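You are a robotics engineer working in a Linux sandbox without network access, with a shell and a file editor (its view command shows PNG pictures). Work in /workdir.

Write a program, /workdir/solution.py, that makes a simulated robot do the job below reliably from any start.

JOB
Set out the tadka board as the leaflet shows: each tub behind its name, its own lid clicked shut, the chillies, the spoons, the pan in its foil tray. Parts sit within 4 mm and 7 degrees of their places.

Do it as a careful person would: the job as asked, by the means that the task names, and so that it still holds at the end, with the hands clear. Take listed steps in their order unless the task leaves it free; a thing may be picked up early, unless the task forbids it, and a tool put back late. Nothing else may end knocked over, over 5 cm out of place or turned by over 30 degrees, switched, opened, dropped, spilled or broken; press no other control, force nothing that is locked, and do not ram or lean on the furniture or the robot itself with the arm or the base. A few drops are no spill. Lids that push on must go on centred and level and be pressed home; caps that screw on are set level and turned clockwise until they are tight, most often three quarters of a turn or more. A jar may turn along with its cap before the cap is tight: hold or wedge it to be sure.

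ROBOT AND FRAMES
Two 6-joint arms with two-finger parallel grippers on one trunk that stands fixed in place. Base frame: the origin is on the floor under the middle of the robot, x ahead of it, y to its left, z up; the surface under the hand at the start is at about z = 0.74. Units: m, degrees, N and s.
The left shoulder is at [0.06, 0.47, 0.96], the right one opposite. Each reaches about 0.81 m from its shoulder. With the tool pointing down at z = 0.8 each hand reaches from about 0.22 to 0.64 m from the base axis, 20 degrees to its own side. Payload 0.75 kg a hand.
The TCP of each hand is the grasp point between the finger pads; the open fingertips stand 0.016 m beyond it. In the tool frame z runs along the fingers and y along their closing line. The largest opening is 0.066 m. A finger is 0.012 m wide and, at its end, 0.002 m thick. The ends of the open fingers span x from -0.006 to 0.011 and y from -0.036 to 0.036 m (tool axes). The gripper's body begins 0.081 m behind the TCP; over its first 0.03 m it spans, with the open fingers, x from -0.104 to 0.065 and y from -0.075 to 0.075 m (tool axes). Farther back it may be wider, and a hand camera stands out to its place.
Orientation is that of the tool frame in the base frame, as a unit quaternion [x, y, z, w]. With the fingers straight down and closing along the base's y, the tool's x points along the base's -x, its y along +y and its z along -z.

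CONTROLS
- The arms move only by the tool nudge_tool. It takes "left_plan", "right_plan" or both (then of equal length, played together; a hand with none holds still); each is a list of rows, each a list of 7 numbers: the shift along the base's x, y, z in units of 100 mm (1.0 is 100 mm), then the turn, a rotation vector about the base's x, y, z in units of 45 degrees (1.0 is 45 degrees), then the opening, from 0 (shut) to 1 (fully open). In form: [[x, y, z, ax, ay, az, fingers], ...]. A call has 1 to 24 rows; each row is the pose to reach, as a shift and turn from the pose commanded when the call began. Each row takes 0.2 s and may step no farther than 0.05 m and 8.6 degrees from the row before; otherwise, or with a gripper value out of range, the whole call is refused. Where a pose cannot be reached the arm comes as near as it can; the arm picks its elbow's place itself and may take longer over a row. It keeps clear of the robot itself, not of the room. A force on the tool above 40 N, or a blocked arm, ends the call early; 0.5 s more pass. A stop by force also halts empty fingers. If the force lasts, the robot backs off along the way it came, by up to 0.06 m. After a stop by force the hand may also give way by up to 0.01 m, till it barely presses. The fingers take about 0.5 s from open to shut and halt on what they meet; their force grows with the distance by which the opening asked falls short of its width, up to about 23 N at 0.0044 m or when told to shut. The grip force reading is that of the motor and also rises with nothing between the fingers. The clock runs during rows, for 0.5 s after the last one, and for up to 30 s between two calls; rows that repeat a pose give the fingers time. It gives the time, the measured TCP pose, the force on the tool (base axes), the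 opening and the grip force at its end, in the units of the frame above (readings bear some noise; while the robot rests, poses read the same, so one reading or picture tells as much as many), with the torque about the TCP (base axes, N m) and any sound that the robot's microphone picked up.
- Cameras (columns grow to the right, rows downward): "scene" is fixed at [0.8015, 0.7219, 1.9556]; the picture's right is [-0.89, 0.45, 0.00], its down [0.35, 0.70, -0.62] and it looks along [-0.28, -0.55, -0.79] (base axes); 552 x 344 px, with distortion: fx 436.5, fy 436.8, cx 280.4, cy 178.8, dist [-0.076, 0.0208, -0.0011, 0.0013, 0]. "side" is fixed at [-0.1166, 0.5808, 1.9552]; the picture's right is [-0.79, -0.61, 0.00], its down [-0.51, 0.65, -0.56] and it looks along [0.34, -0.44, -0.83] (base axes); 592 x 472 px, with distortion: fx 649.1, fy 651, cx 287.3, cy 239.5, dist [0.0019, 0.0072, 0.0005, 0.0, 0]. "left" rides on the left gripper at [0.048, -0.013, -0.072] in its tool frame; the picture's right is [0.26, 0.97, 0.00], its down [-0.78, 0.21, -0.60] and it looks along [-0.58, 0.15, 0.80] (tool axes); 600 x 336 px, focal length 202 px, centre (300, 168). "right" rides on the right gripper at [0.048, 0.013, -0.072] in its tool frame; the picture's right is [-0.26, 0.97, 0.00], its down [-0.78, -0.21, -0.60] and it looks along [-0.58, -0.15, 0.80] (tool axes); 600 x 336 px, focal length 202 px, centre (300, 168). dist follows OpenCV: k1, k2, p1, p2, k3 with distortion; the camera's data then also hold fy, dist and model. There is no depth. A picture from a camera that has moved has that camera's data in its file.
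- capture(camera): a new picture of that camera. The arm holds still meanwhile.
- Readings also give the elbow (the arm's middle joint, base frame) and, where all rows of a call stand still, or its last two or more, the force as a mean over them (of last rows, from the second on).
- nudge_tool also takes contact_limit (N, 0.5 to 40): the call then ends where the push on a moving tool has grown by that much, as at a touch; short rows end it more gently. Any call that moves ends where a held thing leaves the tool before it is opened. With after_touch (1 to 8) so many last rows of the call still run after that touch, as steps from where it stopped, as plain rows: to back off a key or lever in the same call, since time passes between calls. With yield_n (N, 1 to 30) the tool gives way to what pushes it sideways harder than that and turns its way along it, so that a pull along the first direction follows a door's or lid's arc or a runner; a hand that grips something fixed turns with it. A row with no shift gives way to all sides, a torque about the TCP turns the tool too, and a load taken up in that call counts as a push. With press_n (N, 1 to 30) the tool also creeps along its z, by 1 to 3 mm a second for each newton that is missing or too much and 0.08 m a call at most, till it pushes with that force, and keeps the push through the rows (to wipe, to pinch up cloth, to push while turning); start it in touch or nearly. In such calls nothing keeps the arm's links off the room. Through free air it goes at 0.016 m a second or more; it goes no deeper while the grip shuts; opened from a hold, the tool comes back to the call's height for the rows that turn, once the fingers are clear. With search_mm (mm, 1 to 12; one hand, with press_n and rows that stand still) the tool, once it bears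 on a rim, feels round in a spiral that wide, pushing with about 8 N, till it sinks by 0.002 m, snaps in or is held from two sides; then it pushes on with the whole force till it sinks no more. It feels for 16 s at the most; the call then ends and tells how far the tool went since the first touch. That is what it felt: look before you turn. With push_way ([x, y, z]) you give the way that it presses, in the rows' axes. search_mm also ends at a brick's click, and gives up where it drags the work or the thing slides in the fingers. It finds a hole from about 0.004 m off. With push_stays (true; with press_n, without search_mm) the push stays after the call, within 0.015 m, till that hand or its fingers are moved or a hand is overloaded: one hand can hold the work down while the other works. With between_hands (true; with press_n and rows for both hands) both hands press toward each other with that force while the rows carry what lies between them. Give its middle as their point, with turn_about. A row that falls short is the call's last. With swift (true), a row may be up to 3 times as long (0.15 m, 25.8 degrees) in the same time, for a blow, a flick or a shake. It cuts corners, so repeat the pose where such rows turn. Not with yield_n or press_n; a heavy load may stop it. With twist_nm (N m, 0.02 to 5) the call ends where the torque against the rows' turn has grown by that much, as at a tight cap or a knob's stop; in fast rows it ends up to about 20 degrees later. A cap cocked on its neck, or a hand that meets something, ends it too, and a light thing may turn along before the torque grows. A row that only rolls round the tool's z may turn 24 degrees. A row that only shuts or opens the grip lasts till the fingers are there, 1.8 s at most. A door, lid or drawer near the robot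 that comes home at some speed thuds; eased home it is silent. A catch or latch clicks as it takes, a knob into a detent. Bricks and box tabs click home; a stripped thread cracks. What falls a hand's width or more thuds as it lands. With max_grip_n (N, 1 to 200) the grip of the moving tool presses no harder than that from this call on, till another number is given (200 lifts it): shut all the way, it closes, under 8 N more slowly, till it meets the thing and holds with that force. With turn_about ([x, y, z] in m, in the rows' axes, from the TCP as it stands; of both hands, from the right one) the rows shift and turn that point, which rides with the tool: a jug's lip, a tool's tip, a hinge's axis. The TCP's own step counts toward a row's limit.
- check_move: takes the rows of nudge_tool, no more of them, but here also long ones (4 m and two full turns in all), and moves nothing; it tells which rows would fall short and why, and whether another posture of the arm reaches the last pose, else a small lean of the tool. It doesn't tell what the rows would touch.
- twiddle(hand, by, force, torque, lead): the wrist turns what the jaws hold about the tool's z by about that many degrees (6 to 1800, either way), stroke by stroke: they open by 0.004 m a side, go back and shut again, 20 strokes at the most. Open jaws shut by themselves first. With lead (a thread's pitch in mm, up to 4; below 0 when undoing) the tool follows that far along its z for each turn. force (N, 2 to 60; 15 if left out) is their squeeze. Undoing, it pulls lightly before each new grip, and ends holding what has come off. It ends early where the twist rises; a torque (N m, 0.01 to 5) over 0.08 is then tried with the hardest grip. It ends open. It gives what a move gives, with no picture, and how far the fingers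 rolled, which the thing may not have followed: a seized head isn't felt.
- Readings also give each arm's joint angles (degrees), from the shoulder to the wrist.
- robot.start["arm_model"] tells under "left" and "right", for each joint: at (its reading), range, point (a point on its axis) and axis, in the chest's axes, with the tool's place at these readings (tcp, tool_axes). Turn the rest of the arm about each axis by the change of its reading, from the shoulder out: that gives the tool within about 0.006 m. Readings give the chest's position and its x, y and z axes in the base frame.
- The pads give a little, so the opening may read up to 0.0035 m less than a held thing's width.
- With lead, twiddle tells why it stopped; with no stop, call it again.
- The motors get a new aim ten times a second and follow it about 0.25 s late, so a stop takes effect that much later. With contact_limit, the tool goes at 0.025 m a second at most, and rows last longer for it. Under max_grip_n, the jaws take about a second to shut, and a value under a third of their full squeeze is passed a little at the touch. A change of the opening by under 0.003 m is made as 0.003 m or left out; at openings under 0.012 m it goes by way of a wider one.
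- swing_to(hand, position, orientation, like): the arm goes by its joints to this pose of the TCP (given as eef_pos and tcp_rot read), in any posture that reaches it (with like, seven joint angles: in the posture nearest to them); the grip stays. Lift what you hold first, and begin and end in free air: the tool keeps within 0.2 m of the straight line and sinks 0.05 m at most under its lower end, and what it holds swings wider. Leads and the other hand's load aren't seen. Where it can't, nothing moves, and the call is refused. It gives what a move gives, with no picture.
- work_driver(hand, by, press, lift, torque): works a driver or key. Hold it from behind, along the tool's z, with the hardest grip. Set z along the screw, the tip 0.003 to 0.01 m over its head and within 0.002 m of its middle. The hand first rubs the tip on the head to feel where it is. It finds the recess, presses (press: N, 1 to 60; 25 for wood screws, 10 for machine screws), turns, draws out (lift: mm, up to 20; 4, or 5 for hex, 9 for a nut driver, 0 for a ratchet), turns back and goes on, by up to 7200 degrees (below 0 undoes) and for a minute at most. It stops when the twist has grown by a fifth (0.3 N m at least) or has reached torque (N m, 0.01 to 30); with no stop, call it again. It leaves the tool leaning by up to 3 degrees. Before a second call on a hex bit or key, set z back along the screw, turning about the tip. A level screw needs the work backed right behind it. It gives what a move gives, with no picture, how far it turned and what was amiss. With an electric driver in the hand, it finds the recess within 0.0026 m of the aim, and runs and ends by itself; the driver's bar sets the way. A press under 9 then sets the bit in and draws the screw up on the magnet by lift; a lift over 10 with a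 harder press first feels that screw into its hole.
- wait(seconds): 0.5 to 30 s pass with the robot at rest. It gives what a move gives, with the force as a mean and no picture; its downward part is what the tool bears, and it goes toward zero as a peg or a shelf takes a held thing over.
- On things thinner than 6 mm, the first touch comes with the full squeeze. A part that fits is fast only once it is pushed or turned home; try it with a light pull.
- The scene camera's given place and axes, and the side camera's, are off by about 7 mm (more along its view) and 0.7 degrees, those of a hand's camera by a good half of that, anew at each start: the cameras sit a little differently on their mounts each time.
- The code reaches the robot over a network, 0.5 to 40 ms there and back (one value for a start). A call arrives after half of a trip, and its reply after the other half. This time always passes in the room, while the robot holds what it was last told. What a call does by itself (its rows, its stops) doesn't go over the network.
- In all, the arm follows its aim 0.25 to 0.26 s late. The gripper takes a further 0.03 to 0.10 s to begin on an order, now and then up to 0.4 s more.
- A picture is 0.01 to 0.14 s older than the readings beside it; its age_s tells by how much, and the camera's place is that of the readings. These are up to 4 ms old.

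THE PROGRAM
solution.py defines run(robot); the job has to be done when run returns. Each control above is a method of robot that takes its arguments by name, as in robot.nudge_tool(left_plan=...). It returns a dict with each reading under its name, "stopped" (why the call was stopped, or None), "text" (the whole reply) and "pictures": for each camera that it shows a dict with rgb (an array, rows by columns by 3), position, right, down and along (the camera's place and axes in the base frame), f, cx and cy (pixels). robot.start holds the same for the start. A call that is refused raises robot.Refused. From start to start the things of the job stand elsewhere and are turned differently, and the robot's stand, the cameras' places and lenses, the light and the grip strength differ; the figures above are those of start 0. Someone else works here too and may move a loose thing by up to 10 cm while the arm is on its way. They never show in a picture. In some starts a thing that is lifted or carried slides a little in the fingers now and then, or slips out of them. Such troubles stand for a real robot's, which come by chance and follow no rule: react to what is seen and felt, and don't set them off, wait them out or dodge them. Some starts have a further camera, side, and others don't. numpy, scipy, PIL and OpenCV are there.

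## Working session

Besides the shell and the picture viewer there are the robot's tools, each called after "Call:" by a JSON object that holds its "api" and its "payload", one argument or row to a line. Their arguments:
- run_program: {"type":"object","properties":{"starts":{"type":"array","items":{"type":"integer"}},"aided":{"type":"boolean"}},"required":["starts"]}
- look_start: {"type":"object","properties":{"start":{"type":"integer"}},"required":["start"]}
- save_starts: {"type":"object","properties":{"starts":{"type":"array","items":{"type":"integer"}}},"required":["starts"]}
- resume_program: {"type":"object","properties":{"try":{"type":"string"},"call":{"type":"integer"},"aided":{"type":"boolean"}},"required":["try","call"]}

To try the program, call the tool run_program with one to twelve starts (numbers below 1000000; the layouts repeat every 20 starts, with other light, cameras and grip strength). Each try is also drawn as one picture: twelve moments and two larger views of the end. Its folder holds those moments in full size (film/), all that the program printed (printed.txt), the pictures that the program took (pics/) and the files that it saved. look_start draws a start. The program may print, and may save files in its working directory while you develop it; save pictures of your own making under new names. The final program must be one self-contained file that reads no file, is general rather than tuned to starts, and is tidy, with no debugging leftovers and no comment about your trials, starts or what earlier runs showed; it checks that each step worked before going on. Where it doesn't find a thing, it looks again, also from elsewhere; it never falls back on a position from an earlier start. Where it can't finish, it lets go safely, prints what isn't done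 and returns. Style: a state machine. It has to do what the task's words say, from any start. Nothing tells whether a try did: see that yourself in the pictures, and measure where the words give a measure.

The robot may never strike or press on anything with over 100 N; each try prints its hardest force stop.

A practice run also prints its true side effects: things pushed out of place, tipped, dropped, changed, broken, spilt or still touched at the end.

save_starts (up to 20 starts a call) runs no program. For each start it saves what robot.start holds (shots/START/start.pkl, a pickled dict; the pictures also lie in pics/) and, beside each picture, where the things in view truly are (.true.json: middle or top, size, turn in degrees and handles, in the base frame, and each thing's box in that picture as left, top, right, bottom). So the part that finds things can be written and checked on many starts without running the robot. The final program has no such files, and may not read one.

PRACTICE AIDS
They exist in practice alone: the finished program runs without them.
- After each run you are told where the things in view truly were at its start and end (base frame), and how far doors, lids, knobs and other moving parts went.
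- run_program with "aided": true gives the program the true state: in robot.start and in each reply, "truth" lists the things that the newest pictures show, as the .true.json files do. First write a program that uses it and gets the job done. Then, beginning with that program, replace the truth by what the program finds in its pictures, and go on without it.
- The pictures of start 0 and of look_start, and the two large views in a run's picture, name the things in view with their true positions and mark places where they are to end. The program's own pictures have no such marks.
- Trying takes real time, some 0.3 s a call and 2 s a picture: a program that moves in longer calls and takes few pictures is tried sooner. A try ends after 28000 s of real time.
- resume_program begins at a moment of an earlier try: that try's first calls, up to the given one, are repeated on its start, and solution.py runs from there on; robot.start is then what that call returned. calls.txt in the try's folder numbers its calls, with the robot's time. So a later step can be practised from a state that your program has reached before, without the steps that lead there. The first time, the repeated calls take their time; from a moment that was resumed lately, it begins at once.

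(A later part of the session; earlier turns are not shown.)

View /workdir/view/a.png

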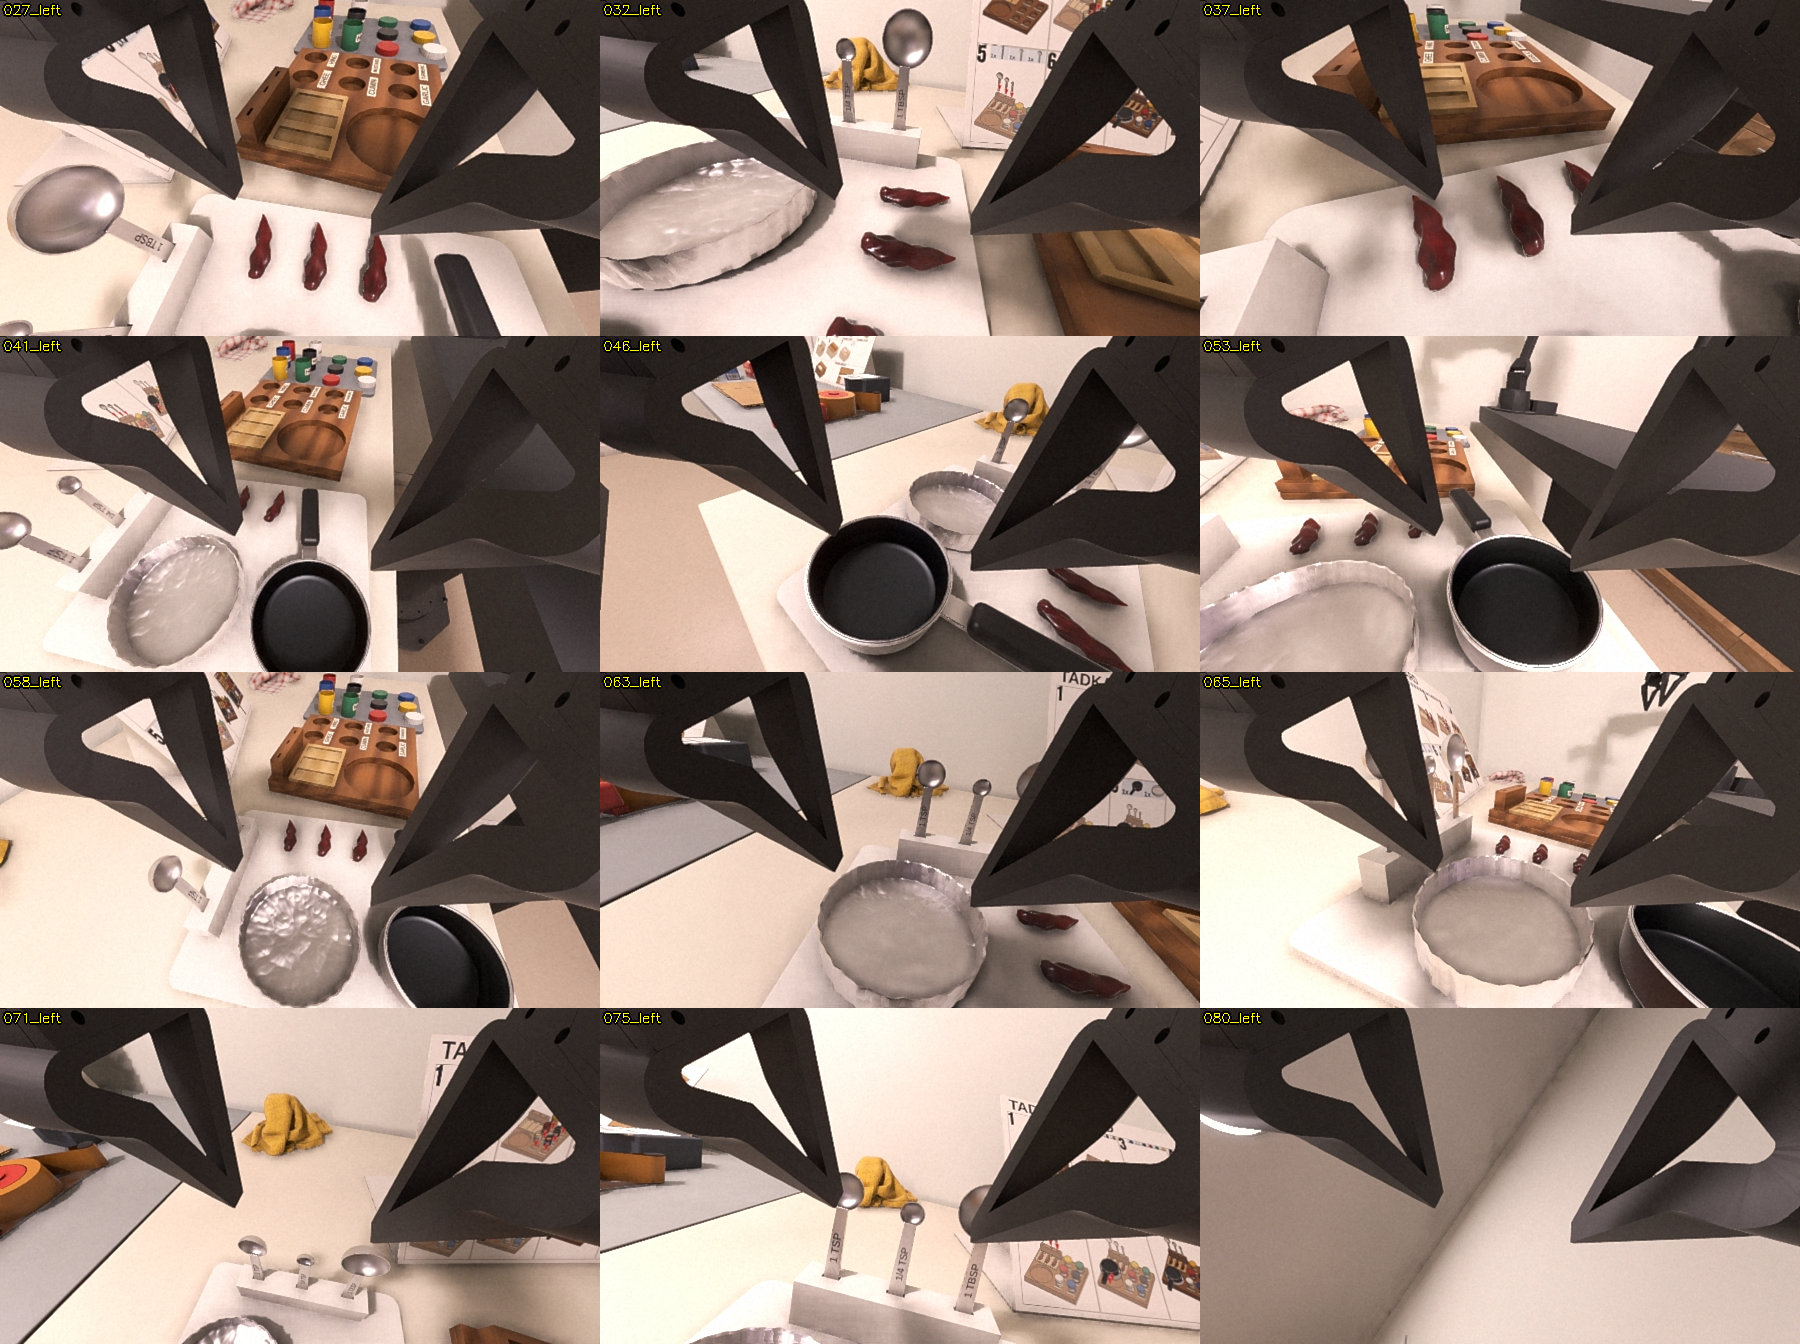

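```bash
cd /workdir/dev && python - <<'EOF'
from util import *
L=pickle.load(open('/workdir/runs/009_start20/log.pkl','rb'))
for i,(n,k,r) in enumerate(L):
    if n=='nudge_tool' and 66<i<92:
        p=k.get('left_plan',[[0]*7]); print(i,len(p),np.array(p[-1]),r['left_eef_pos'],r['left_joint angles'],r['stopped'], [l for l in r['text'].split('\n') if ':' not in l or 'short' in l or 'reach' in l][:2])
EOF
```

```text
68 24 [ 3.02  1.45 -4.11  1.87 -0.66  0.9   1.  ] [0.7013, 0.5018, 1.3501] [6.7, 53.1, 0.0, 15.9, -136.6, 50.8, 71.9] None ['left hand out of reach, approached as far as the arm can: row 7 (row 7: the arm is stretched; short by 0.008 m and 2.0 degrees)']
69 9 [-0.54  0.92 -1.69  0.92  0.59  0.2   1.  ] [0.6651, 0.5731, 1.2081] [-8.1, 30.0, 0.0, 84.5, -175.0, 70.2, 91.1] None ['left hand out of reach, approached as far as the arm can: row 7 (row 7: joint 4 at its end (1 is at the shoulder); short by 0.016 m and 5.0 degrees)']
70 23 [-3.76 -1.97  3.04 -2.49  0.53 -1.72  1.  ] [0.6684, 0.5531, 1.2089] [-6.4, 28.8, 0.0, 85.5, -175.2, 68.1, 97.3] None ['left hand out of reach, approached as far as the arm can: row 2 (row 2: joint 4 at its end (1 is at the shoulder); short by 0.015 m and 9.0 degrees)']
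71 16 [ 0.65  1.13  2.73 -0.96  1.47 -0.17  1.  ] [0.624, 0.5757, 1.3006] [-9.6, 7.6, 0.0, 90.0, -175.0, 34.7, 112.8] None ['left hand out of reach, approached as far as the arm can: row 4 (row 4: joint 4 at its end (1 is at the shoulder); short by 0.031 m and 7.0 degrees)']
72 1 [0 0 0 0 0 0 0] [0.6237, 0.5755, 1.3014] [-9.6, 7.5, 0.0, 90.0, -175.0, 34.7, 112.8] None []
73 1 [0 0 0 0 0 0 0] [0.6236, 0.5755, 1.3018] [-9.6, 7.5, 0.0, 89.9, -175.0, 34.7, 112.8] None []
74 1 [0 0 0 0 0 0 0] [0.6233, 0.5759, 1.3026] [-9.6, 7.5, 0.0, 89.9, -175.0, 34.7, 112.8] None []
76 1 [0 0 0 0 0 0 0] [0.6229, 0.5757, 1.3034] [-9.6, 7.4, 0.0, 89.8, -175.0, 34.7, 112.8] None []
78 1 [0 0 0 0 0 0 0] [0.6228, 0.5757, 1.3038] [-9.7, 7.4, 0.0, 89.8, -175.0, 34.7, 112.8] None []
80 1 [0 0 0 0 0 0 0] [0.6226, 0.5757, 1.3045] [-9.7, 7.4, 0.0, 89.8, -175.0, 34.6, 112.8] None []
82 1 [0 0 0 0 0 0 0] [0.6222, 0.5754, 1.3056] [-9.7, 7.3, 0.0, 89.7, -175.0, 34.6, 112.8] None []
84 1 [0 0 0 0 0 0 0] [0.6217, 0.5755, 1.3069] [-9.7, 7.2, 0.0, 89.7, -175.0, 34.6, 112.8] None []
86 1 [0 0 0 0 0 0 0] [0.6214, 0.5755, 1.3074] [-9.7, 7.2, 0.0, 89.6, -175.0, 34.6, 112.8] None []
88 1 [0 0 0 0 0 0 0] [0.6212, 0.5757, 1.3074] [-9.7, 7.2, 0.0, 89.6, -175.1, 34.6, 112.8] None []
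89 1 [0 0 0 0 0 0 0] [0.6211, 0.5757, 1.3076] [-9.7, 7.2, 0.0, 89.6, -175.1, 34.6, 112.8] None []
90 1 [0 0 0 0 0 0 0] [0.6207, 0.5754, 1.3082] [-9.7, 7.1, 0.0, 89.6, -175.1, 34.6, 112.8] None []
91 1 [0 0 0 0 0 0 0] [0.6206, 0.5754, 1.3084] [-9.7, 7.1, 0.0, 89.6, -175.1, 34.6, 112.8] None []
```

```bash
cd /workdir/dev && python - <<'EOF'
from util import *
L=pickle.load(open('/workdir/runs/009_start20/log.pkl','rb'))
for i,(n,k,r) in enumerate(L):
    if n=='nudge_tool' and 56<i<68:
        p=k.get('left_plan',[[0]*7]); print(i,len(p),np.array(p[-1]),r['left_eef_pos'],r['left_joint angles'],r['stopped'], [l for l in r['text'].split('\n') if ':' not in l or 'short' in l or 'reach' in l][:2])
print(L[-2][2]['text'][:300])
L=pickle.load(open('/workdir/runs/009_start35/log.pkl','rb'))
for i,(n,k,r) in enumerate(L):
    if n=='nudge_tool' and 'reach' in r['text']: print(i,r['left_joint angles'],[l for l in r['text'].split('\n') if 'reach' in l])
EOF
```

```text
57 5 [-0.28 -0.04 -0.53 -0.03 -0.46 -0.04  1.  ] [0.5096, 0.2875, 0.9149] [28.2, 14.7, 0.0, 104.9, -26.1, 36.2, 44.7] None []
59 4 [-0.03 -0.03 -0.48 -0.   -0.31 -0.03  1.  ] [0.5071, 0.2865, 0.8797] [31.1, 16.5, 0.0, 118.6, -82.2, 21.9, 102.3] None []
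61 7 [ 0.1   0.26 -0.    0.01  0.02 -0.68  1.  ] [0.5117, 0.3006, 0.8771] [21.5, 14.7, 0.0, 121.7, -125.7, 2.8, 125.9] None ["left hand out of reach, approached as far as the arm can: row 5 (row 5: the arm can't take that pose from this posture; short by 0.004 m and 5.0 degrees)"]
63 21 [ 0.58  2.46  4.    1.12 -1.5   1.07  1.  ] [0.5746, 0.5464, 1.2784] [5.8, 8.0, 0.0, 96.3, -135.1, 65.3, 92.3] None []
65 20 [-2.47 -3.75  0.28 -0.06  0.87 -2.92  1.  ] [0.5342, 0.4263, 1.3147] [6.3, -12.7, 0.0, 107.5, -174.6, 26.6, 130.6] None ['left hand out of reach, approached as far as the arm can: row 6 (row 6: joint 4 at its end (1 is at the shoulder); short by 0.011 m and 5.0 degrees)']
66 11 [-0.88 -1.14  0.46 -0.37  1.26 -0.44  1.  ] [0.5258, 0.4197, 1.3174] [7.0, -14.6, 0.0, 107.9, -175.3, 23.7, 131.9] None ['left hand out of reach, approached as far as the arm can: row 1 (row 1: joint 4 at its end (1 is at the shoulder); short by 0.018 m and 5.0 degrees)']
taken
61 [14.9, 13.2, 0.0, 123.8, -130.8, 2.7, 130.4] ["left hand out of reach, approached as far as the arm can: row 4 (row 4: the arm can't take that pose from this posture; short by 0.006 m and 4.0 degrees)"]
65 [-0.4, -16.0, 0.0, 103.8, -175.3, 30.9, 126.7] ['left hand out of reach, approached as far as the arm can: row 7 (row 7: joint 4 at its end (1 is at the shoulder); short by 0.006 m and 3.0 degrees)']
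66 [0.6, -18.8, 0.0, 103.8, -174.6, 26.9, 127.5] ['left hand out of reach, approached as far as the arm can: row 1 (row 1: joint 4 at its end (1 is at the shoulder); short by 0.011 m and 4.0 degrees)']
68 [-6.0, 45.0, 0.0, 16.4, -138.4, 51.3, 64.9] ['left hand out of reach, approached as far as the arm can: row 8 (row 8: the arm is stretched; short by 0.005 m and 1.0 degrees)']
69 [-20.8, 19.7, 0.0, 86.6, -175.1, 71.0, 88.2] ['left hand out of reach, approached as far as the arm can: row 6 (row 6: joint 4 at its end (1 is at the shoulder); short by 0.024 m and 7.0 degrees)']
70 [-18.7, 19.5, 0.0, 89.3, -175.2, 57.4, 113.6] ['left hand out of reach, approached as far as the arm can: row 8 (row 8: joint 4 at its end (1 is at the shoulder); short by 0.017 m and 4.0 degrees)']
71 [34.4, 41.3, 0.0, 20.7, -85.3, 125.7, 77.8] ['left hand out of reach, approached as far as the arm can: row 20 (row 20: joint 5 at its end (1 is at the shoulder); short by 0.005 m and 1.0 degrees)']
72 [34.4, 41.8, 0.0, 20.8, -84.9, 125.7, 78.7] ['left hand out of reach, approached as far as the arm can: row 1 (row 1: joint 5 at its end (1 is at the shoulder); short by 0.028 m and 8.0 degrees)']
74 [20.6, 2.0, 0.0, 24.1, -51.3, 125.5, 46.4] ['left hand out of reach, approached as far as the arm can: row 17 (row 17: joint 5 at its end (1 is at the shoulder); short by 0.022 m and 4.0 degrees)']
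75 [20.2, 3.8, 0.0, 23.0, -51.9, 125.9, 46.8] ['left hand out of reach, approached as far as the arm can: row 1 (row 1: joint 5 at its end (1 is at the shoulder); short by 0.029 m and 6.0 degrees)']
77 [19.7, 3.7, 0.0, 22.6, -51.8, 125.9, 46.2] ['left hand out of reach, approached as far as the arm can: row 1 (row 1: joint 5 at its end (1 is at the shoulder); short by 0.018 m and 8.0 degrees)']
78 [19.4, 3.8, 0.0, 22.5, -51.8, 126.0, 46.2] ['left hand out of reach, approached as far as the arm can: row 1 (row 1: joint 5 at its end (1 is at the shoulder); short by 0.018 m and 8.0 degrees)']
79 [19.3, 3.6, 0.0, 24.2, -51.8, 125.6, 47.0] ['left hand out of reach, approached as far as the arm can: row 1 (row 1: joint 5 at its end (1 is at the shoulder); short by 0.028 m and 6.0 degrees)']
113 [20.4, -3.8, 0.0, 34.2, -44.3, 126.0, 51.0] ["right hand out of reach, approached as far as the arm can: row 9 (row 9: the arm can't take that pose from this posture; short by 0.007 m and 5.0 degrees)"]
117 [20.4, -3.8, 0.0, 34.2, -44.2, 126.0, 51.0] ['right hand out of reach, approached as far as the arm can: row 8 (row 8: joint 5 at its end (1 is at the shoulder); short by 0.005 m and 2.0 degrees)']
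118 [20.4, -3.8, 0.0, 34.2, -44.2, 126.0, 51.0] ['right hand out of reach, approached as far as the arm can: row 1 (row 1: joint 5 at its end (1 is at the shoulder); short by 0.023 m and 8.0 degrees)']
120 [20.4, -3.9, 0.0, 34.2, -44.2, 126.0, 51.0] ['right hand out of reach, approached as far as the arm can: row 1 (row 1: joint 6 at its end (1 is at the shoulder); short by 0.017 m and 9.0 degrees)']
121 [20.4, -3.9, 0.0, 34.2, -44.2, 126.0, 51.0] ['right hand out of reach, approached as far as the arm can: row 1 (row 1: joint 6 at its end (1 is at the shoulder); short by 0.009 m and 8.0 degrees)']
122 [20.4, -3.9, 0.0, 34.2, -44.2, 126.0, 51.0] ['right hand out of reach, approached as far as the arm can: row 8 (row 8: joint 6 at its end (1 is at the shoulder); short by 0.005 m and 5.0 degrees)']
124 [20.4, -3.9, 0.0, 34.2, -44.2, 126.0, 51.0] ['right hand out of reach, approached as far as the arm can: row 3 (row 3: joint 5 at its end (1 is at the shoulder); short by 0.008 m and 3.0 degrees)']
125 [20.4, -3.8, 0.0, 34.5, -44.2, 126.0, 51.2] ['right hand out of reach, approached as far as the arm can: row 1 (row 1: joint 5 at its end (1 is at the shoulder); short by 0.017 m and 8.0 degrees)']
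127 [20.4, -3.9, 0.0, 34.5, -44.2, 126.0, 51.2] ['right hand out of reach, approached as far as the arm can: row 2 (row 2: joint 5 at its end (1 is at the shoulder); short by 0.02 m and 9.0 degrees)']
129 [20.4, -3.9, 0.0, 34.6, -44.2, 125.9, 51.2] ['right hand out of reach, approached as far as the arm can: row 5 (row 5: joint 5 at its end (1 is at the shoulder); short by 0.01 m and 3.0 degrees)']
130 [20.4, -3.9, 0.0, 34.6, -44.2, 125.9, 51.2] ['right hand out of reach, approached as far as the arm can: row 1 (row 1: joint 5 at its end (1 is at the shoulder); short by 0.005 m and 6.0 degrees)']
```

```bash
cd /workdir
cd dev; python - <<'EOF'
from util import *
vs=[views('009_start20',t) for t in('tub','lid','well')]
print([len(v) for v in vs])
sel=[vs[0][i] for i in(0,2,3,6,7,8)]+[vs[1][i] for i in(0,1,3)]+vs[2]
ims=[upright(canvas(v,1,.8)) for v in sel]
for i,v in zip(ims,sel): text(i,v.name)
sheet('a',ims,3)
EOF
```

```text
[10, 4, 3]
```

View /workdir/view/a.png

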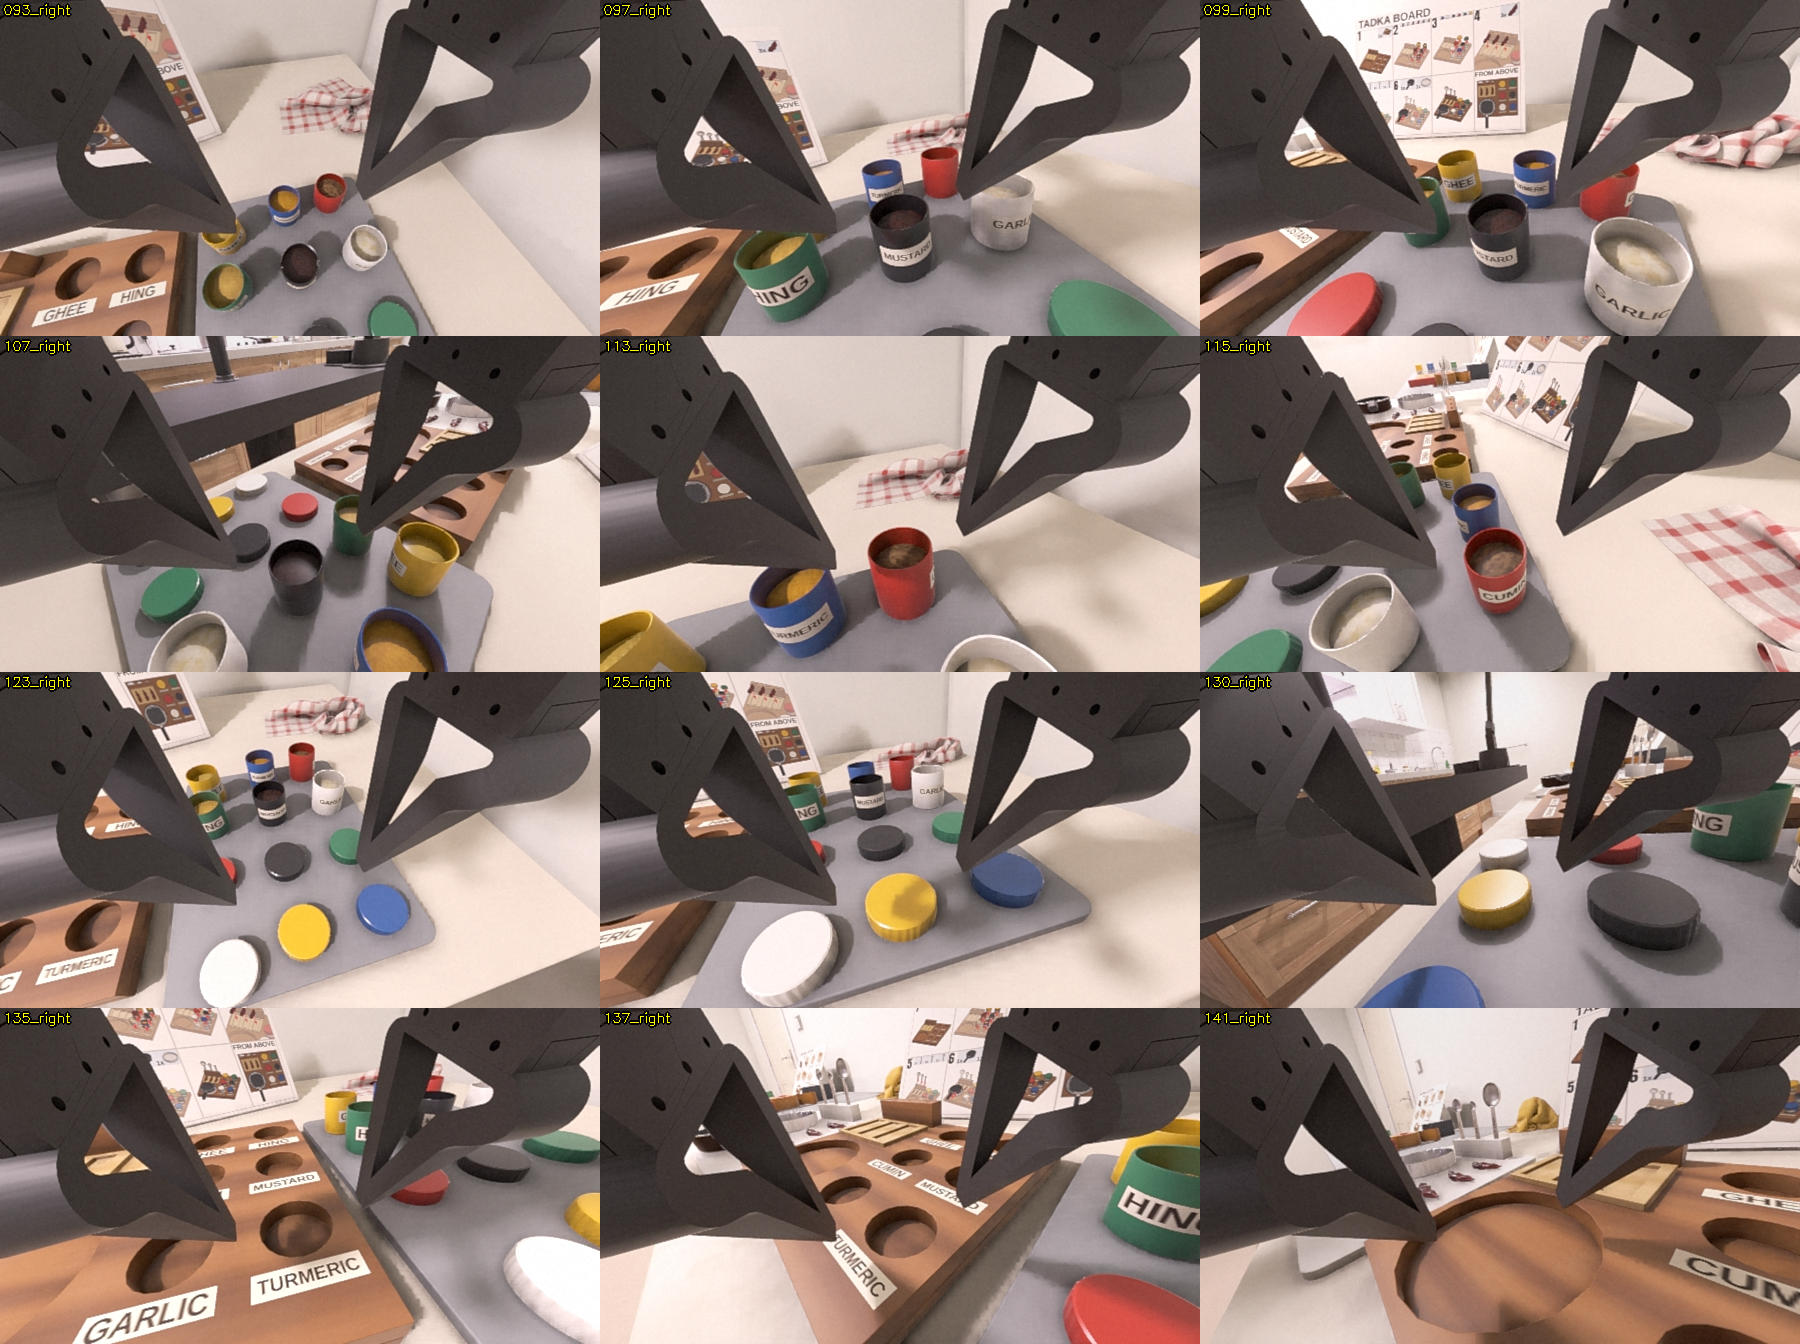

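```bash
cd /workdir/dev && cat > shape1.py <<'EOF'
from util import *
run='009_start20'; V=views(run,'tub')+views(run,'lid'); tr={t['name']:t for t in V[0].truth} if V[0].truth else {}
tr={t['name']:t for t in shot_truth(0)}
names=[n for n in tr if 'tub' in n]
def cyl(eye,rb,rt,ri,z0,z1):
    a=math.atan2(eye[1],eye[0]); d=math.hypot(*eye[:2]); o=Outline(); half=math.acos(min(1,rt/d))
    o.arc((0,0,z1),rt,24,middle=a+math.pi,span=2*math.pi-2*half if 0 else 2.6); o.arc((0,0,z1),ri,20,middle=a,span=2.4)
    o.arc((0,0,z0),rb,16,middle=a,span=max(.1,2*half-.3))
    for s in(1,-1):
        u=np.array([math.cos(a+s*half),math.sin(a+s*half),0]); o.line(u*rb+[0,0,z0],u*rt+[0,0,z1],-u,12)
    return o
x0=np.r_[20.5,21,20,749,797,np.ravel([np.array(tr[n]['centre'][:2])*1000 for n in names])]; sd=np.r_[2,2,2,2,2,[2]*12]
def items(x):
    out=[]; P=[pose([*x[5+2*i:7+2*i]*MM,0]) for i in range(6)]
    for v in V:
        for i,p in enumerate(P):
            if norm(v.eye-p[:3,3]-[0,0,.78])>.24: continue
            o=cyl(v.eye-p[:3,3],*x[:5]*MM).placed(p); k=np.ones(len(o),bool)
            for j,q in enumerate(P):
                if j!=i: k&=~Solid(shifted(q,[0,0,.749]),(.042,.042,.048),True).hides(v.eye,o.points,.002)
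            out.append((v,o,k))
    return out
x,s=refine_shape(items,x0,sd,reaches=(4,3,2,1.5,1.5)); print('rb rt ri z0 z1',x[:5],s[:5]); print((x-x0)[5:])
ims=[]
for i,n in enumerate(names):
    c=np.r_[x[5+2*i:7+2*i]*MM,0]; A,Z=np.meshgrid(np.radians(np.arange(-120,120,.6))+(tr[n]['yaw']-90)*DEG,np.arange(50,-2,-.25)*MM+.749); N=np.stack([np.cos(A),np.sin(A),0*A],-1); P=c+N*.0208+Z[...,None]*UP
    sc=[(unit(v.eye-P[100,200])@N[100,200])/norm(v.eye-P[100,200])*v.shows(v.project(P[100:101,120:280])).mean() for v in V]; v=V[np.argmax(sc)]
    im=v.sample(v.rgb,v.project(P),cv2.INTER_CUBIC).clip(0,255).astype(np.uint8)
    for a in range(0,400,50): cv2.line(im,(a,0),(a,8),(0,255,0))
    for z in range(0,208,40): cv2.line(im,(0,z),(8,z),(0,255,0))
    text(im,n,200); ims.append(im)
# lids
lids=[(.317,-.245),(.317,-.325),(.317,-.405),(.397,-.245),(.397,-.325),(.397,-.405)]
def items2(x):
    return [(v,cyl(v.eye-np.r_[c*MM,0],*x[:5]*MM).placed(pose([*c*MM,0])),None) for v in V for c in x[5:].reshape(6,2) if norm(v.eye-[*c*MM,.76])<.22]
x0=np.r_[24,23.5,23.5,749,762,np.ravel(lids)*1000]; x,s=refine_shape(items2,x0,sd,reaches=(4,3,2,1.5,1.5)); print('lid rb rt rnear z0 z1',x[:5],s[:5]); print((x-x0)[5:])
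rec,cal=load_cal(run); W=views(run,'well')+views(run,'board')
def items3(x):
    out=[]
    for v in W:
        e=apply(inverse(cal.board),v.eye); o=Outline()
        for c,R,d in [(w,x[0],x[1]) for w in WELLS.values()]+[(RECESS,x[2],x[3])]:
            a=math.atan2(c[1]-e[1],c[0]-e[0]); o.arc((*c,-d*MM),R*MM,14,middle=a,span=1.2)
            o.arc((*c,0),R*MM,14)
        out.append((v,o.placed(cal.board),None))
    return out
for d in(8,12): x,s=refine_shape(items3,[22.4,d,63,d],[1,5,1,5],reaches=(6,4,3,2,1.5),thr=.02); print('well R depth, recess R depth',x,s)
sheet('a',ims,3)
EOF
python shape1.py
```

```text
n 2619 median |e| 0.422 in .8 0.75
rb rt ri z0 z1 [ 20.74  20.03  19.19 751.34 796.4 ] [0.05 0.05 0.05 0.11 0.06]
[-1.55 -1.39 -1.71 -1.02 -1.79 -1.31 -1.77 -1.34 -2.04 -0.99 -1.61 -1.12]
n 1245 median |e| 0.395 in .8 0.78
lid rb rt rnear z0 z1 [ 23.45  23.74  23.25 749.36 761.36] [0.07 0.05 0.06 0.13 0.07]
[ 0.38 -0.99 -2.11 -0.97 -2.11 -0.83 -1.86 -0.67 -2.16 -1.31 -2.17 -1.03]
n 1389 median |e| 0.29 in .8 0.96
well R depth, recess R depth [21.98  0.13 62.8  12.84] [0.04 0.06 0.1  0.18]
n 1398 median |e| 0.332 in .8 0.88
well R depth, recess R depth [22.01 12.94 62.8  12.83] [0.04 0.08 0.1  0.18]
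```

View /workdir/view/a.png

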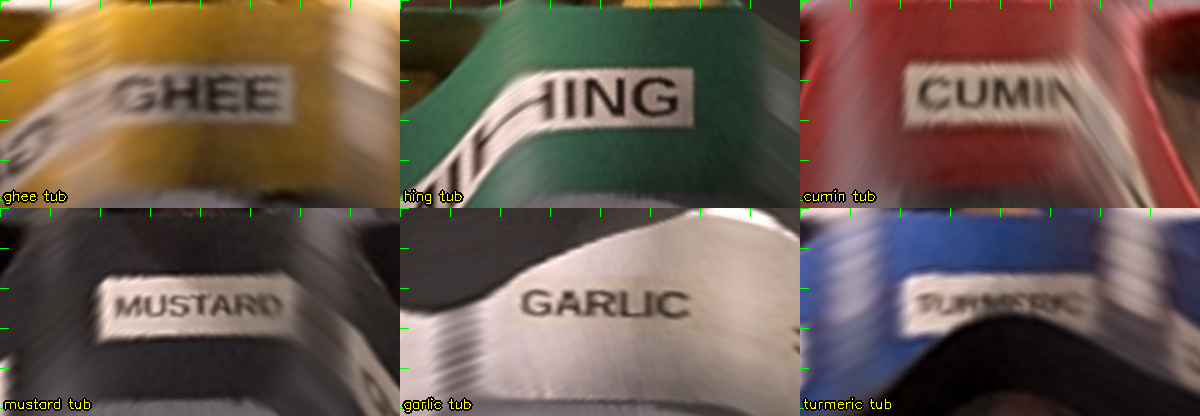

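```bash
cd /workdir/dev && cat >> util.py <<'EOF'
def closeup(v,p,size,px=400,gamma=.8,up=UP):
    """a virtual camera aimed at p; returns the picture and a function that projects into it"""
    p=np.array(p,float); z=unit(p-v.eye); x=unit(np.cross(z,up)); y=np.cross(z,x); f=px*norm(p-v.eye)/size; R=np.array([x,y,z]).T
    g=(np.stack(np.meshgrid(np.arange(px),np.arange(px)),-1)-px/2)/f; P=v.eye+np.concatenate([g,np.ones((px,px,1))],-1)@R.T
    im=(255*(v.sample(v.rgb,v.project(P),cv2.INTER_CUBIC,cv2.BORDER_CONSTANT).clip(0,255)/255)**gamma).astype(np.uint8)
    def proj(Q): l=(np.asarray(Q)-v.eye)@R; return l[...,:2]/l[...,2:]*f+px/2
    return im,proj
def planeview(v,T,x0,x1,y0,y1,k=4,gamma=.8,grid=10):
    """the picture laid on the xy plane of T (mm), y up"""
    X,Y=np.meshgrid(np.arange(x0*k,x1*k)/k,np.arange(y1*k,y0*k,-1)/k); P=apply(T,np.stack([X,Y,0*X],-1)*MM)
    im=(255*(np.clip(v.sample(v.rgb,v.project(P),cv2.INTER_CUBIC,cv2.BORDER_CONSTANT),0,255)/255)**gamma).astype(np.uint8)
    if grid:
        o=im.copy()
        for t in range(-400,400,grid):
            c=(255,0,0) if t%50==0 else (0,200,0); cv2.line(o,(int((t-x0)*k),0),(int((t-x0)*k),9999),c); cv2.line(o,(0,int((y1-t)*k)),(9999,int((y1-t)*k)),c)
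        im=cv2.addWeighted(im,.75,o,.25,0)
        for t in range(-400,400,50): cv2.putText(im,str(t),(int((t-x0)*k),12),0,.4,(0,0,255)); cv2.putText(im,str(t),(2,int((y1-t)*k)),0,.4,(0,0,255))
    return im
EOF
python - <<'EOF'
from util import *
run='009_start20'; ims=[]; off=np.array([-.0018,-.0011,0])
V=views(run,'tub'); L=views(run,'lid')
for v,c in((V[8],(.56,-.391)),(V[2],(.477,-.325)),(V[3],(.477,-.405))):
    c=np.r_[c,0]+off; im,pr=closeup(v,c+[0,0,.773],.08); dots(im,pr(Outline().arc(c+[0,0,.797],.021,30).arc(c+[0,0,.749],.021,30).points),1); ims.append(im)
c=np.array([.317,-.325,0])+off; im,pr=closeup(L[3],c+[0,0,.755],.07); dots(im,pr(Outline().arc(c+[0,0,.762],.024,30).arc(c+[0,0,.749],.024,30).points),1); ims.append(im)
P=views(run,'pan'); F=views(run,'foil'); C=views(run,'chilli'); S=views(run,'spoon')
ims+=[closeup(P[2],[.325,.30,.77],.2)[0],closeup(P[4],[.33,.27,.78],.12)[0],closeup(F[3],[.455,.338,.76],.16)[0],closeup(C[2],[.455,.338,.76],.16)[0]]
ims+=[closeup(C[2],[.453,.203,.755],.08)[0],closeup(C[4],[.505,.207,.755],.08)[0],closeup(S[2],[.565,.29,.82],.17)[0],closeup(C[0],[.573,.24,.83],.12)[0]]
sheet('a',ims,4)
EOF
```

```text
(no output)
```

View /workdir/view/a.png

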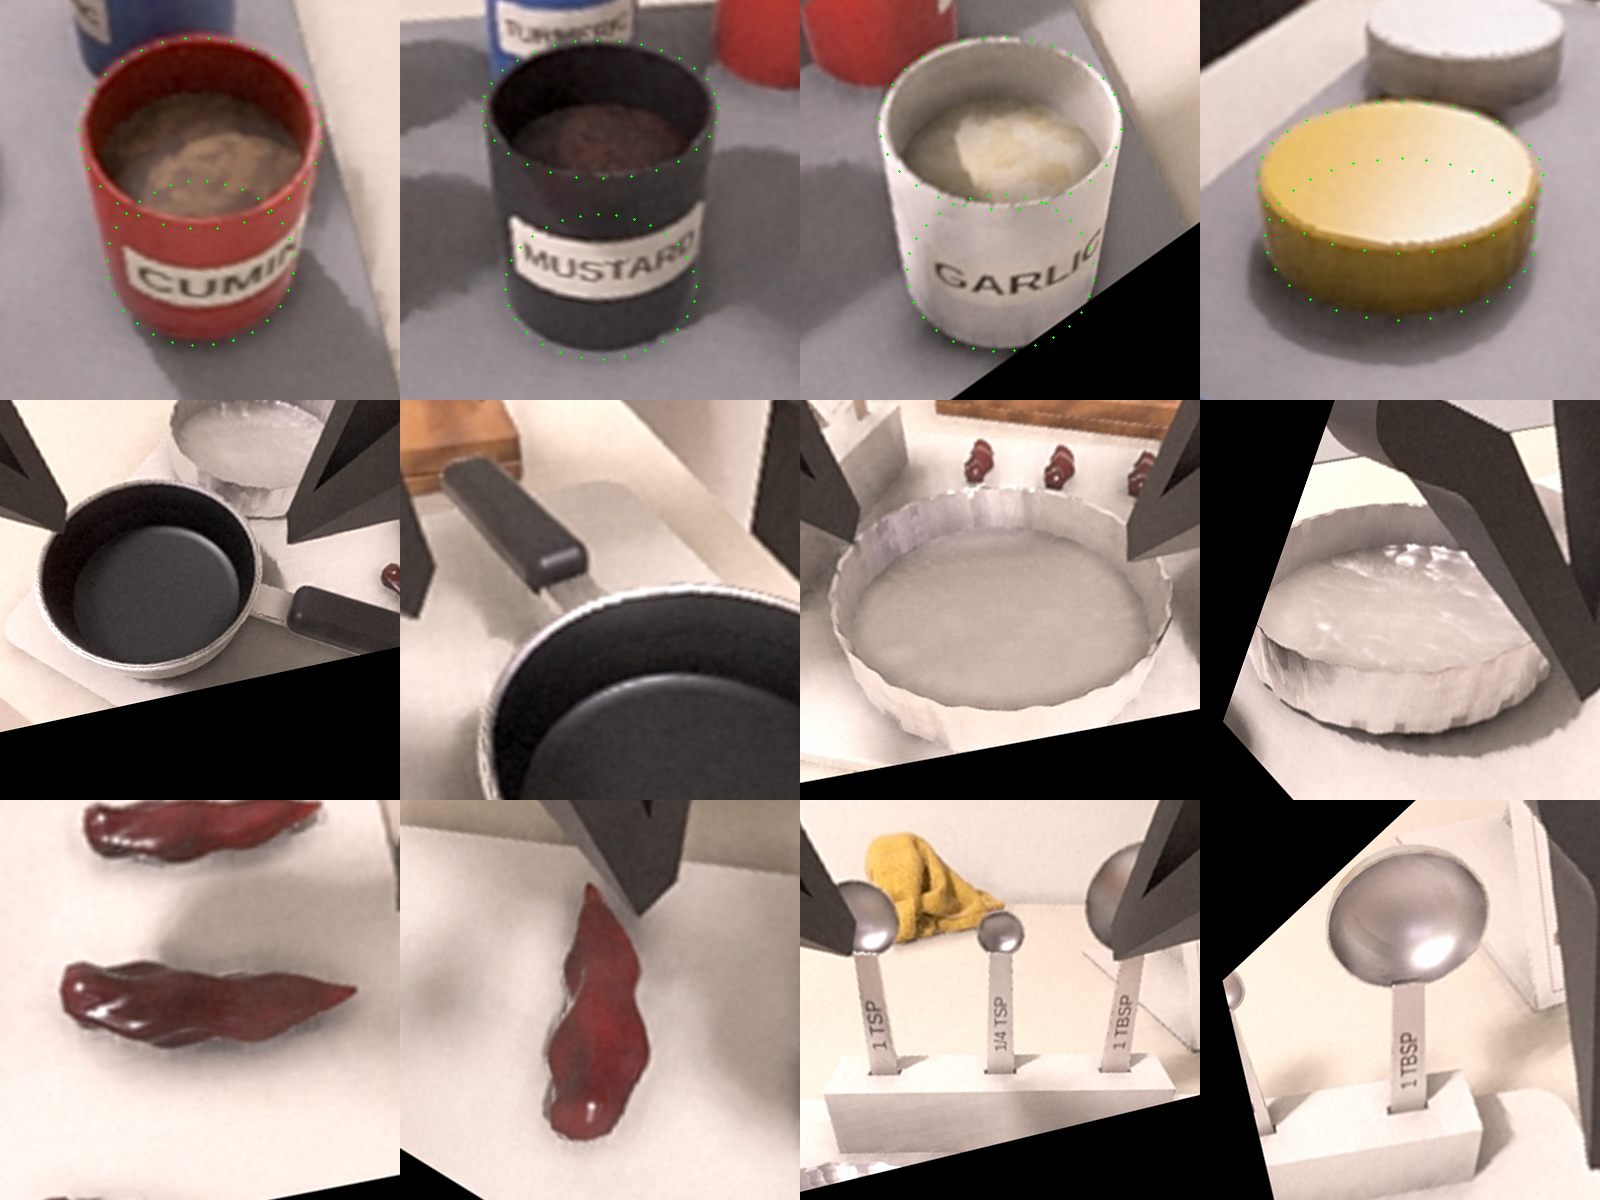

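```bash
cd /workdir/dev && python - <<'EOF'
from util import *
run='009_start20'; ims=[]; off=np.array([-.0012,-.0011,0])
P=views(run,'pan'); F=views(run,'foil'); C=views(run,'chilli'); S=views(run,'spoon')
R=rot_z(-85*DEG); up=R@rot_x(90*DEG)
for v in (S[1],S[2],C[2]): ims.append(planeview(v,pose(np.array([.5625,.2915,.749])+off,up),-80,80,-5,140,k=3.6))
ims.append(planeview(S[0],pose(np.array([.5625,.2915,.785])+off,R),-90,90,-40,40,k=3.2))
ims[-1]=np.vstack([ims[-1],planeview(S[1],pose(np.array([.5625,.2915,.785])+off,R),-90,90,-40,40,k=3.2)])
ims.append(planeview(P[0],pose(np.array([.333,.282,.79])+off,rot_z(-77*DEG)),-110,110,-60,60,k=2.6))
ims[-1]=np.vstack([ims[-1],planeview(P[4],pose(np.array([.333,.282,.79])+off,rot_z(-77*DEG)),-110,110,-40,40,k=2.6)])
ims.append(np.vstack([planeview(v,pose(np.array([x,y,.755])+off,rot_z(a*DEG)),-40,40,-12,12,k=7.2) for v,x,y,a in((C[0],.401,.198,-94),(C[0],.453,.203,-85),(C[3],.505,.207,-76))]))
sheet('a',ims,3)
EOF
```

```text
(no output)
```

View /workdir/view/a.png

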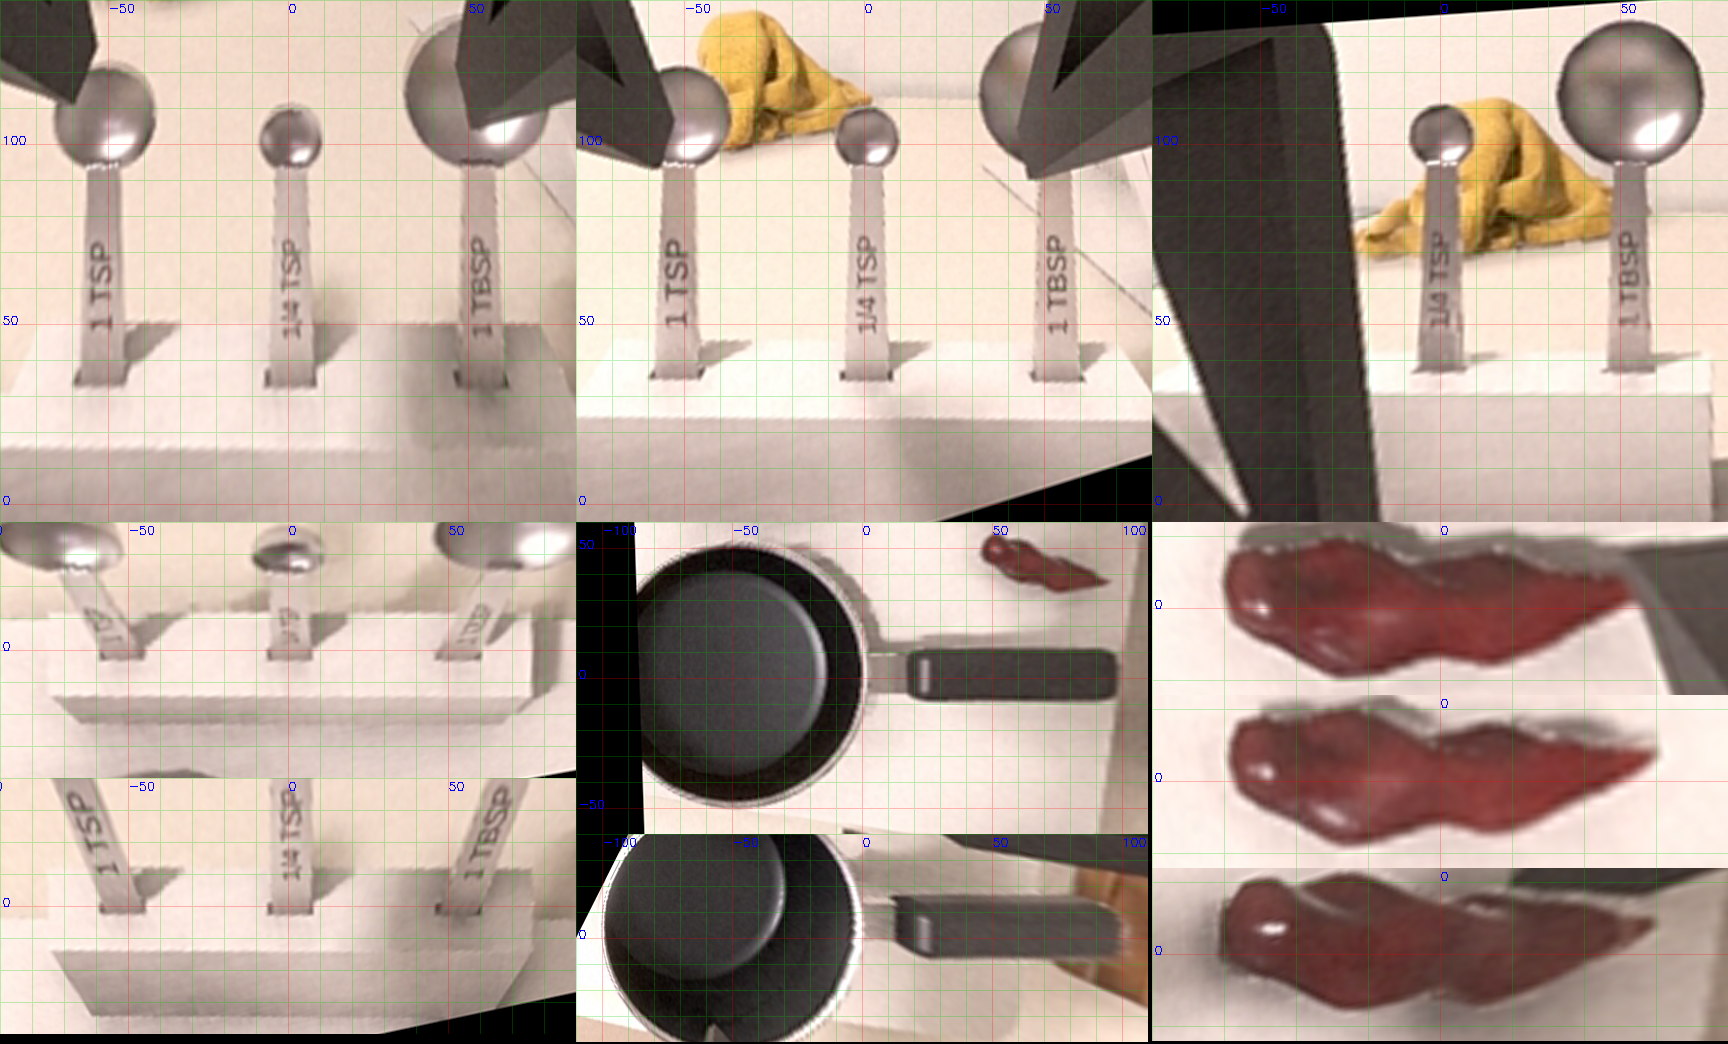

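```bash
cd /workdir
cd dev && python - <<'EOF'
from util import *
ims=[]
for s in range(20):
    st=shot(s); p=st['pictures']['left']; im=upright(cv2.resize(p['rgb'],None,fx=.6,fy=.6,interpolation=cv2.INTER_AREA)); text(im,str(s)); ims.append(im)
sheet('a',ims,5)
for s in range(20):
    t={x['name']:x for x in shot_truth(s)}; f=lambda n:(np.array(t[n]['centre'][:2])*1000).astype(int) if n in t else None
    print(s,'board',f('tadka board'),t['tadka board']['yaw'],'ylid',f('yellow lid'),'foil',f('foil drip tray'),t['foil drip tray']['yaw'],'small',f('small hing spoon'),'pan',f('black tadka pan'),t['black tadka pan']['yaw'])
EOF
```

```text
0 board [444 -33] -92.0 ylid [ 317 -325] foil [455 338] -85.0 small [563 292] pan [333 282] -77.0
1 board [483  30] -87.0 ylid [ 367 -275] foil [505 426] -92.0 small [606 366] pan [377 386] -84.0
2 board [525  26] -90.0 ylid [ 375 -265] foil [509 403] -85.0 small [617 356] pan [387 347] -77.0
3 board [540  15] -90.0 ylid [ 380 -278] foil [505 375] -88.0 small [610 322] pan [380 326] -80.0
4 board [483 -23] -88.0 ylid [ 303 -323] foil [460 330] -93.0 small [561 269] pan [332 292] -85.0
5 board [411  19] -88.0 ylid [ 317 -275] foil [466 390] -89.0 small [570 336] pan [340 344] -81.0
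6 board [569 -21] 176.0 ylid [ 417 -325] foil [566 373] -90.0 small [669 317] pan [440 329] -82.0
7 board [439  25] -89.0 ylid [ 313 -270] foil [445 396] -88.0 small [549 343] pan [320 347] -80.0
8 board [479 -21] -90.0 ylid [ 317 -325] foil [467 331] -94.0 small [566 267] pan [337 296] -86.0
9 board [510 -31] -88.0 ylid [ 367 -325] foil [520 333] -94.0 small [620 271] pan [391 296] -86.0
10 board [585 -76] -94.0 ylid [ 415 -381] foil [564 291] -87.0 small [671 241] pan [441 239] -79.0
11 board [455 -73] -90.0 ylid [ 349 -349] foil [447 321] -88.0 small [553 268] pan [323 271] -80.0
12 board [529  29] -94.0 ylid [ 427 -277] foil [545 388] -90.0 small [649 333] pan [419 343] -82.0
13 board [464  18] -93.0 ylid [ 317 -275] foil [469 394] -89.0 small [573 340] pan [344 346] -81.0
14 board [441  26] -2.0 ylid [ 328 -286] foil [451 378] -84.0 small [559 333] pan [330 321] -76.0
15 board [509  29] -86.0 ylid [ 317 -275] foil [466 396] -92.0 small [567 336] pan [338 355] -84.0
16 board [468  32] -89.0 ylid [ 326 -274] foil [445 385] -91.0 small [548 328] pan [318 342] -83.0
17 board [485 -30] -93.0 ylid [ 367 -325] foil [506 361] -87.0 small [612 312] pan [383 309] -79.0
18 board [511 -27] -92.0 ylid [ 300 -312] foil [456 372] -89.0 small [561 318] pan [331 325] -81.0
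19 board [433 -80] -92.0 ylid [ 317 -375] foil [469 275] -88.0 small [574 223] pan [344 226] -80.0
```

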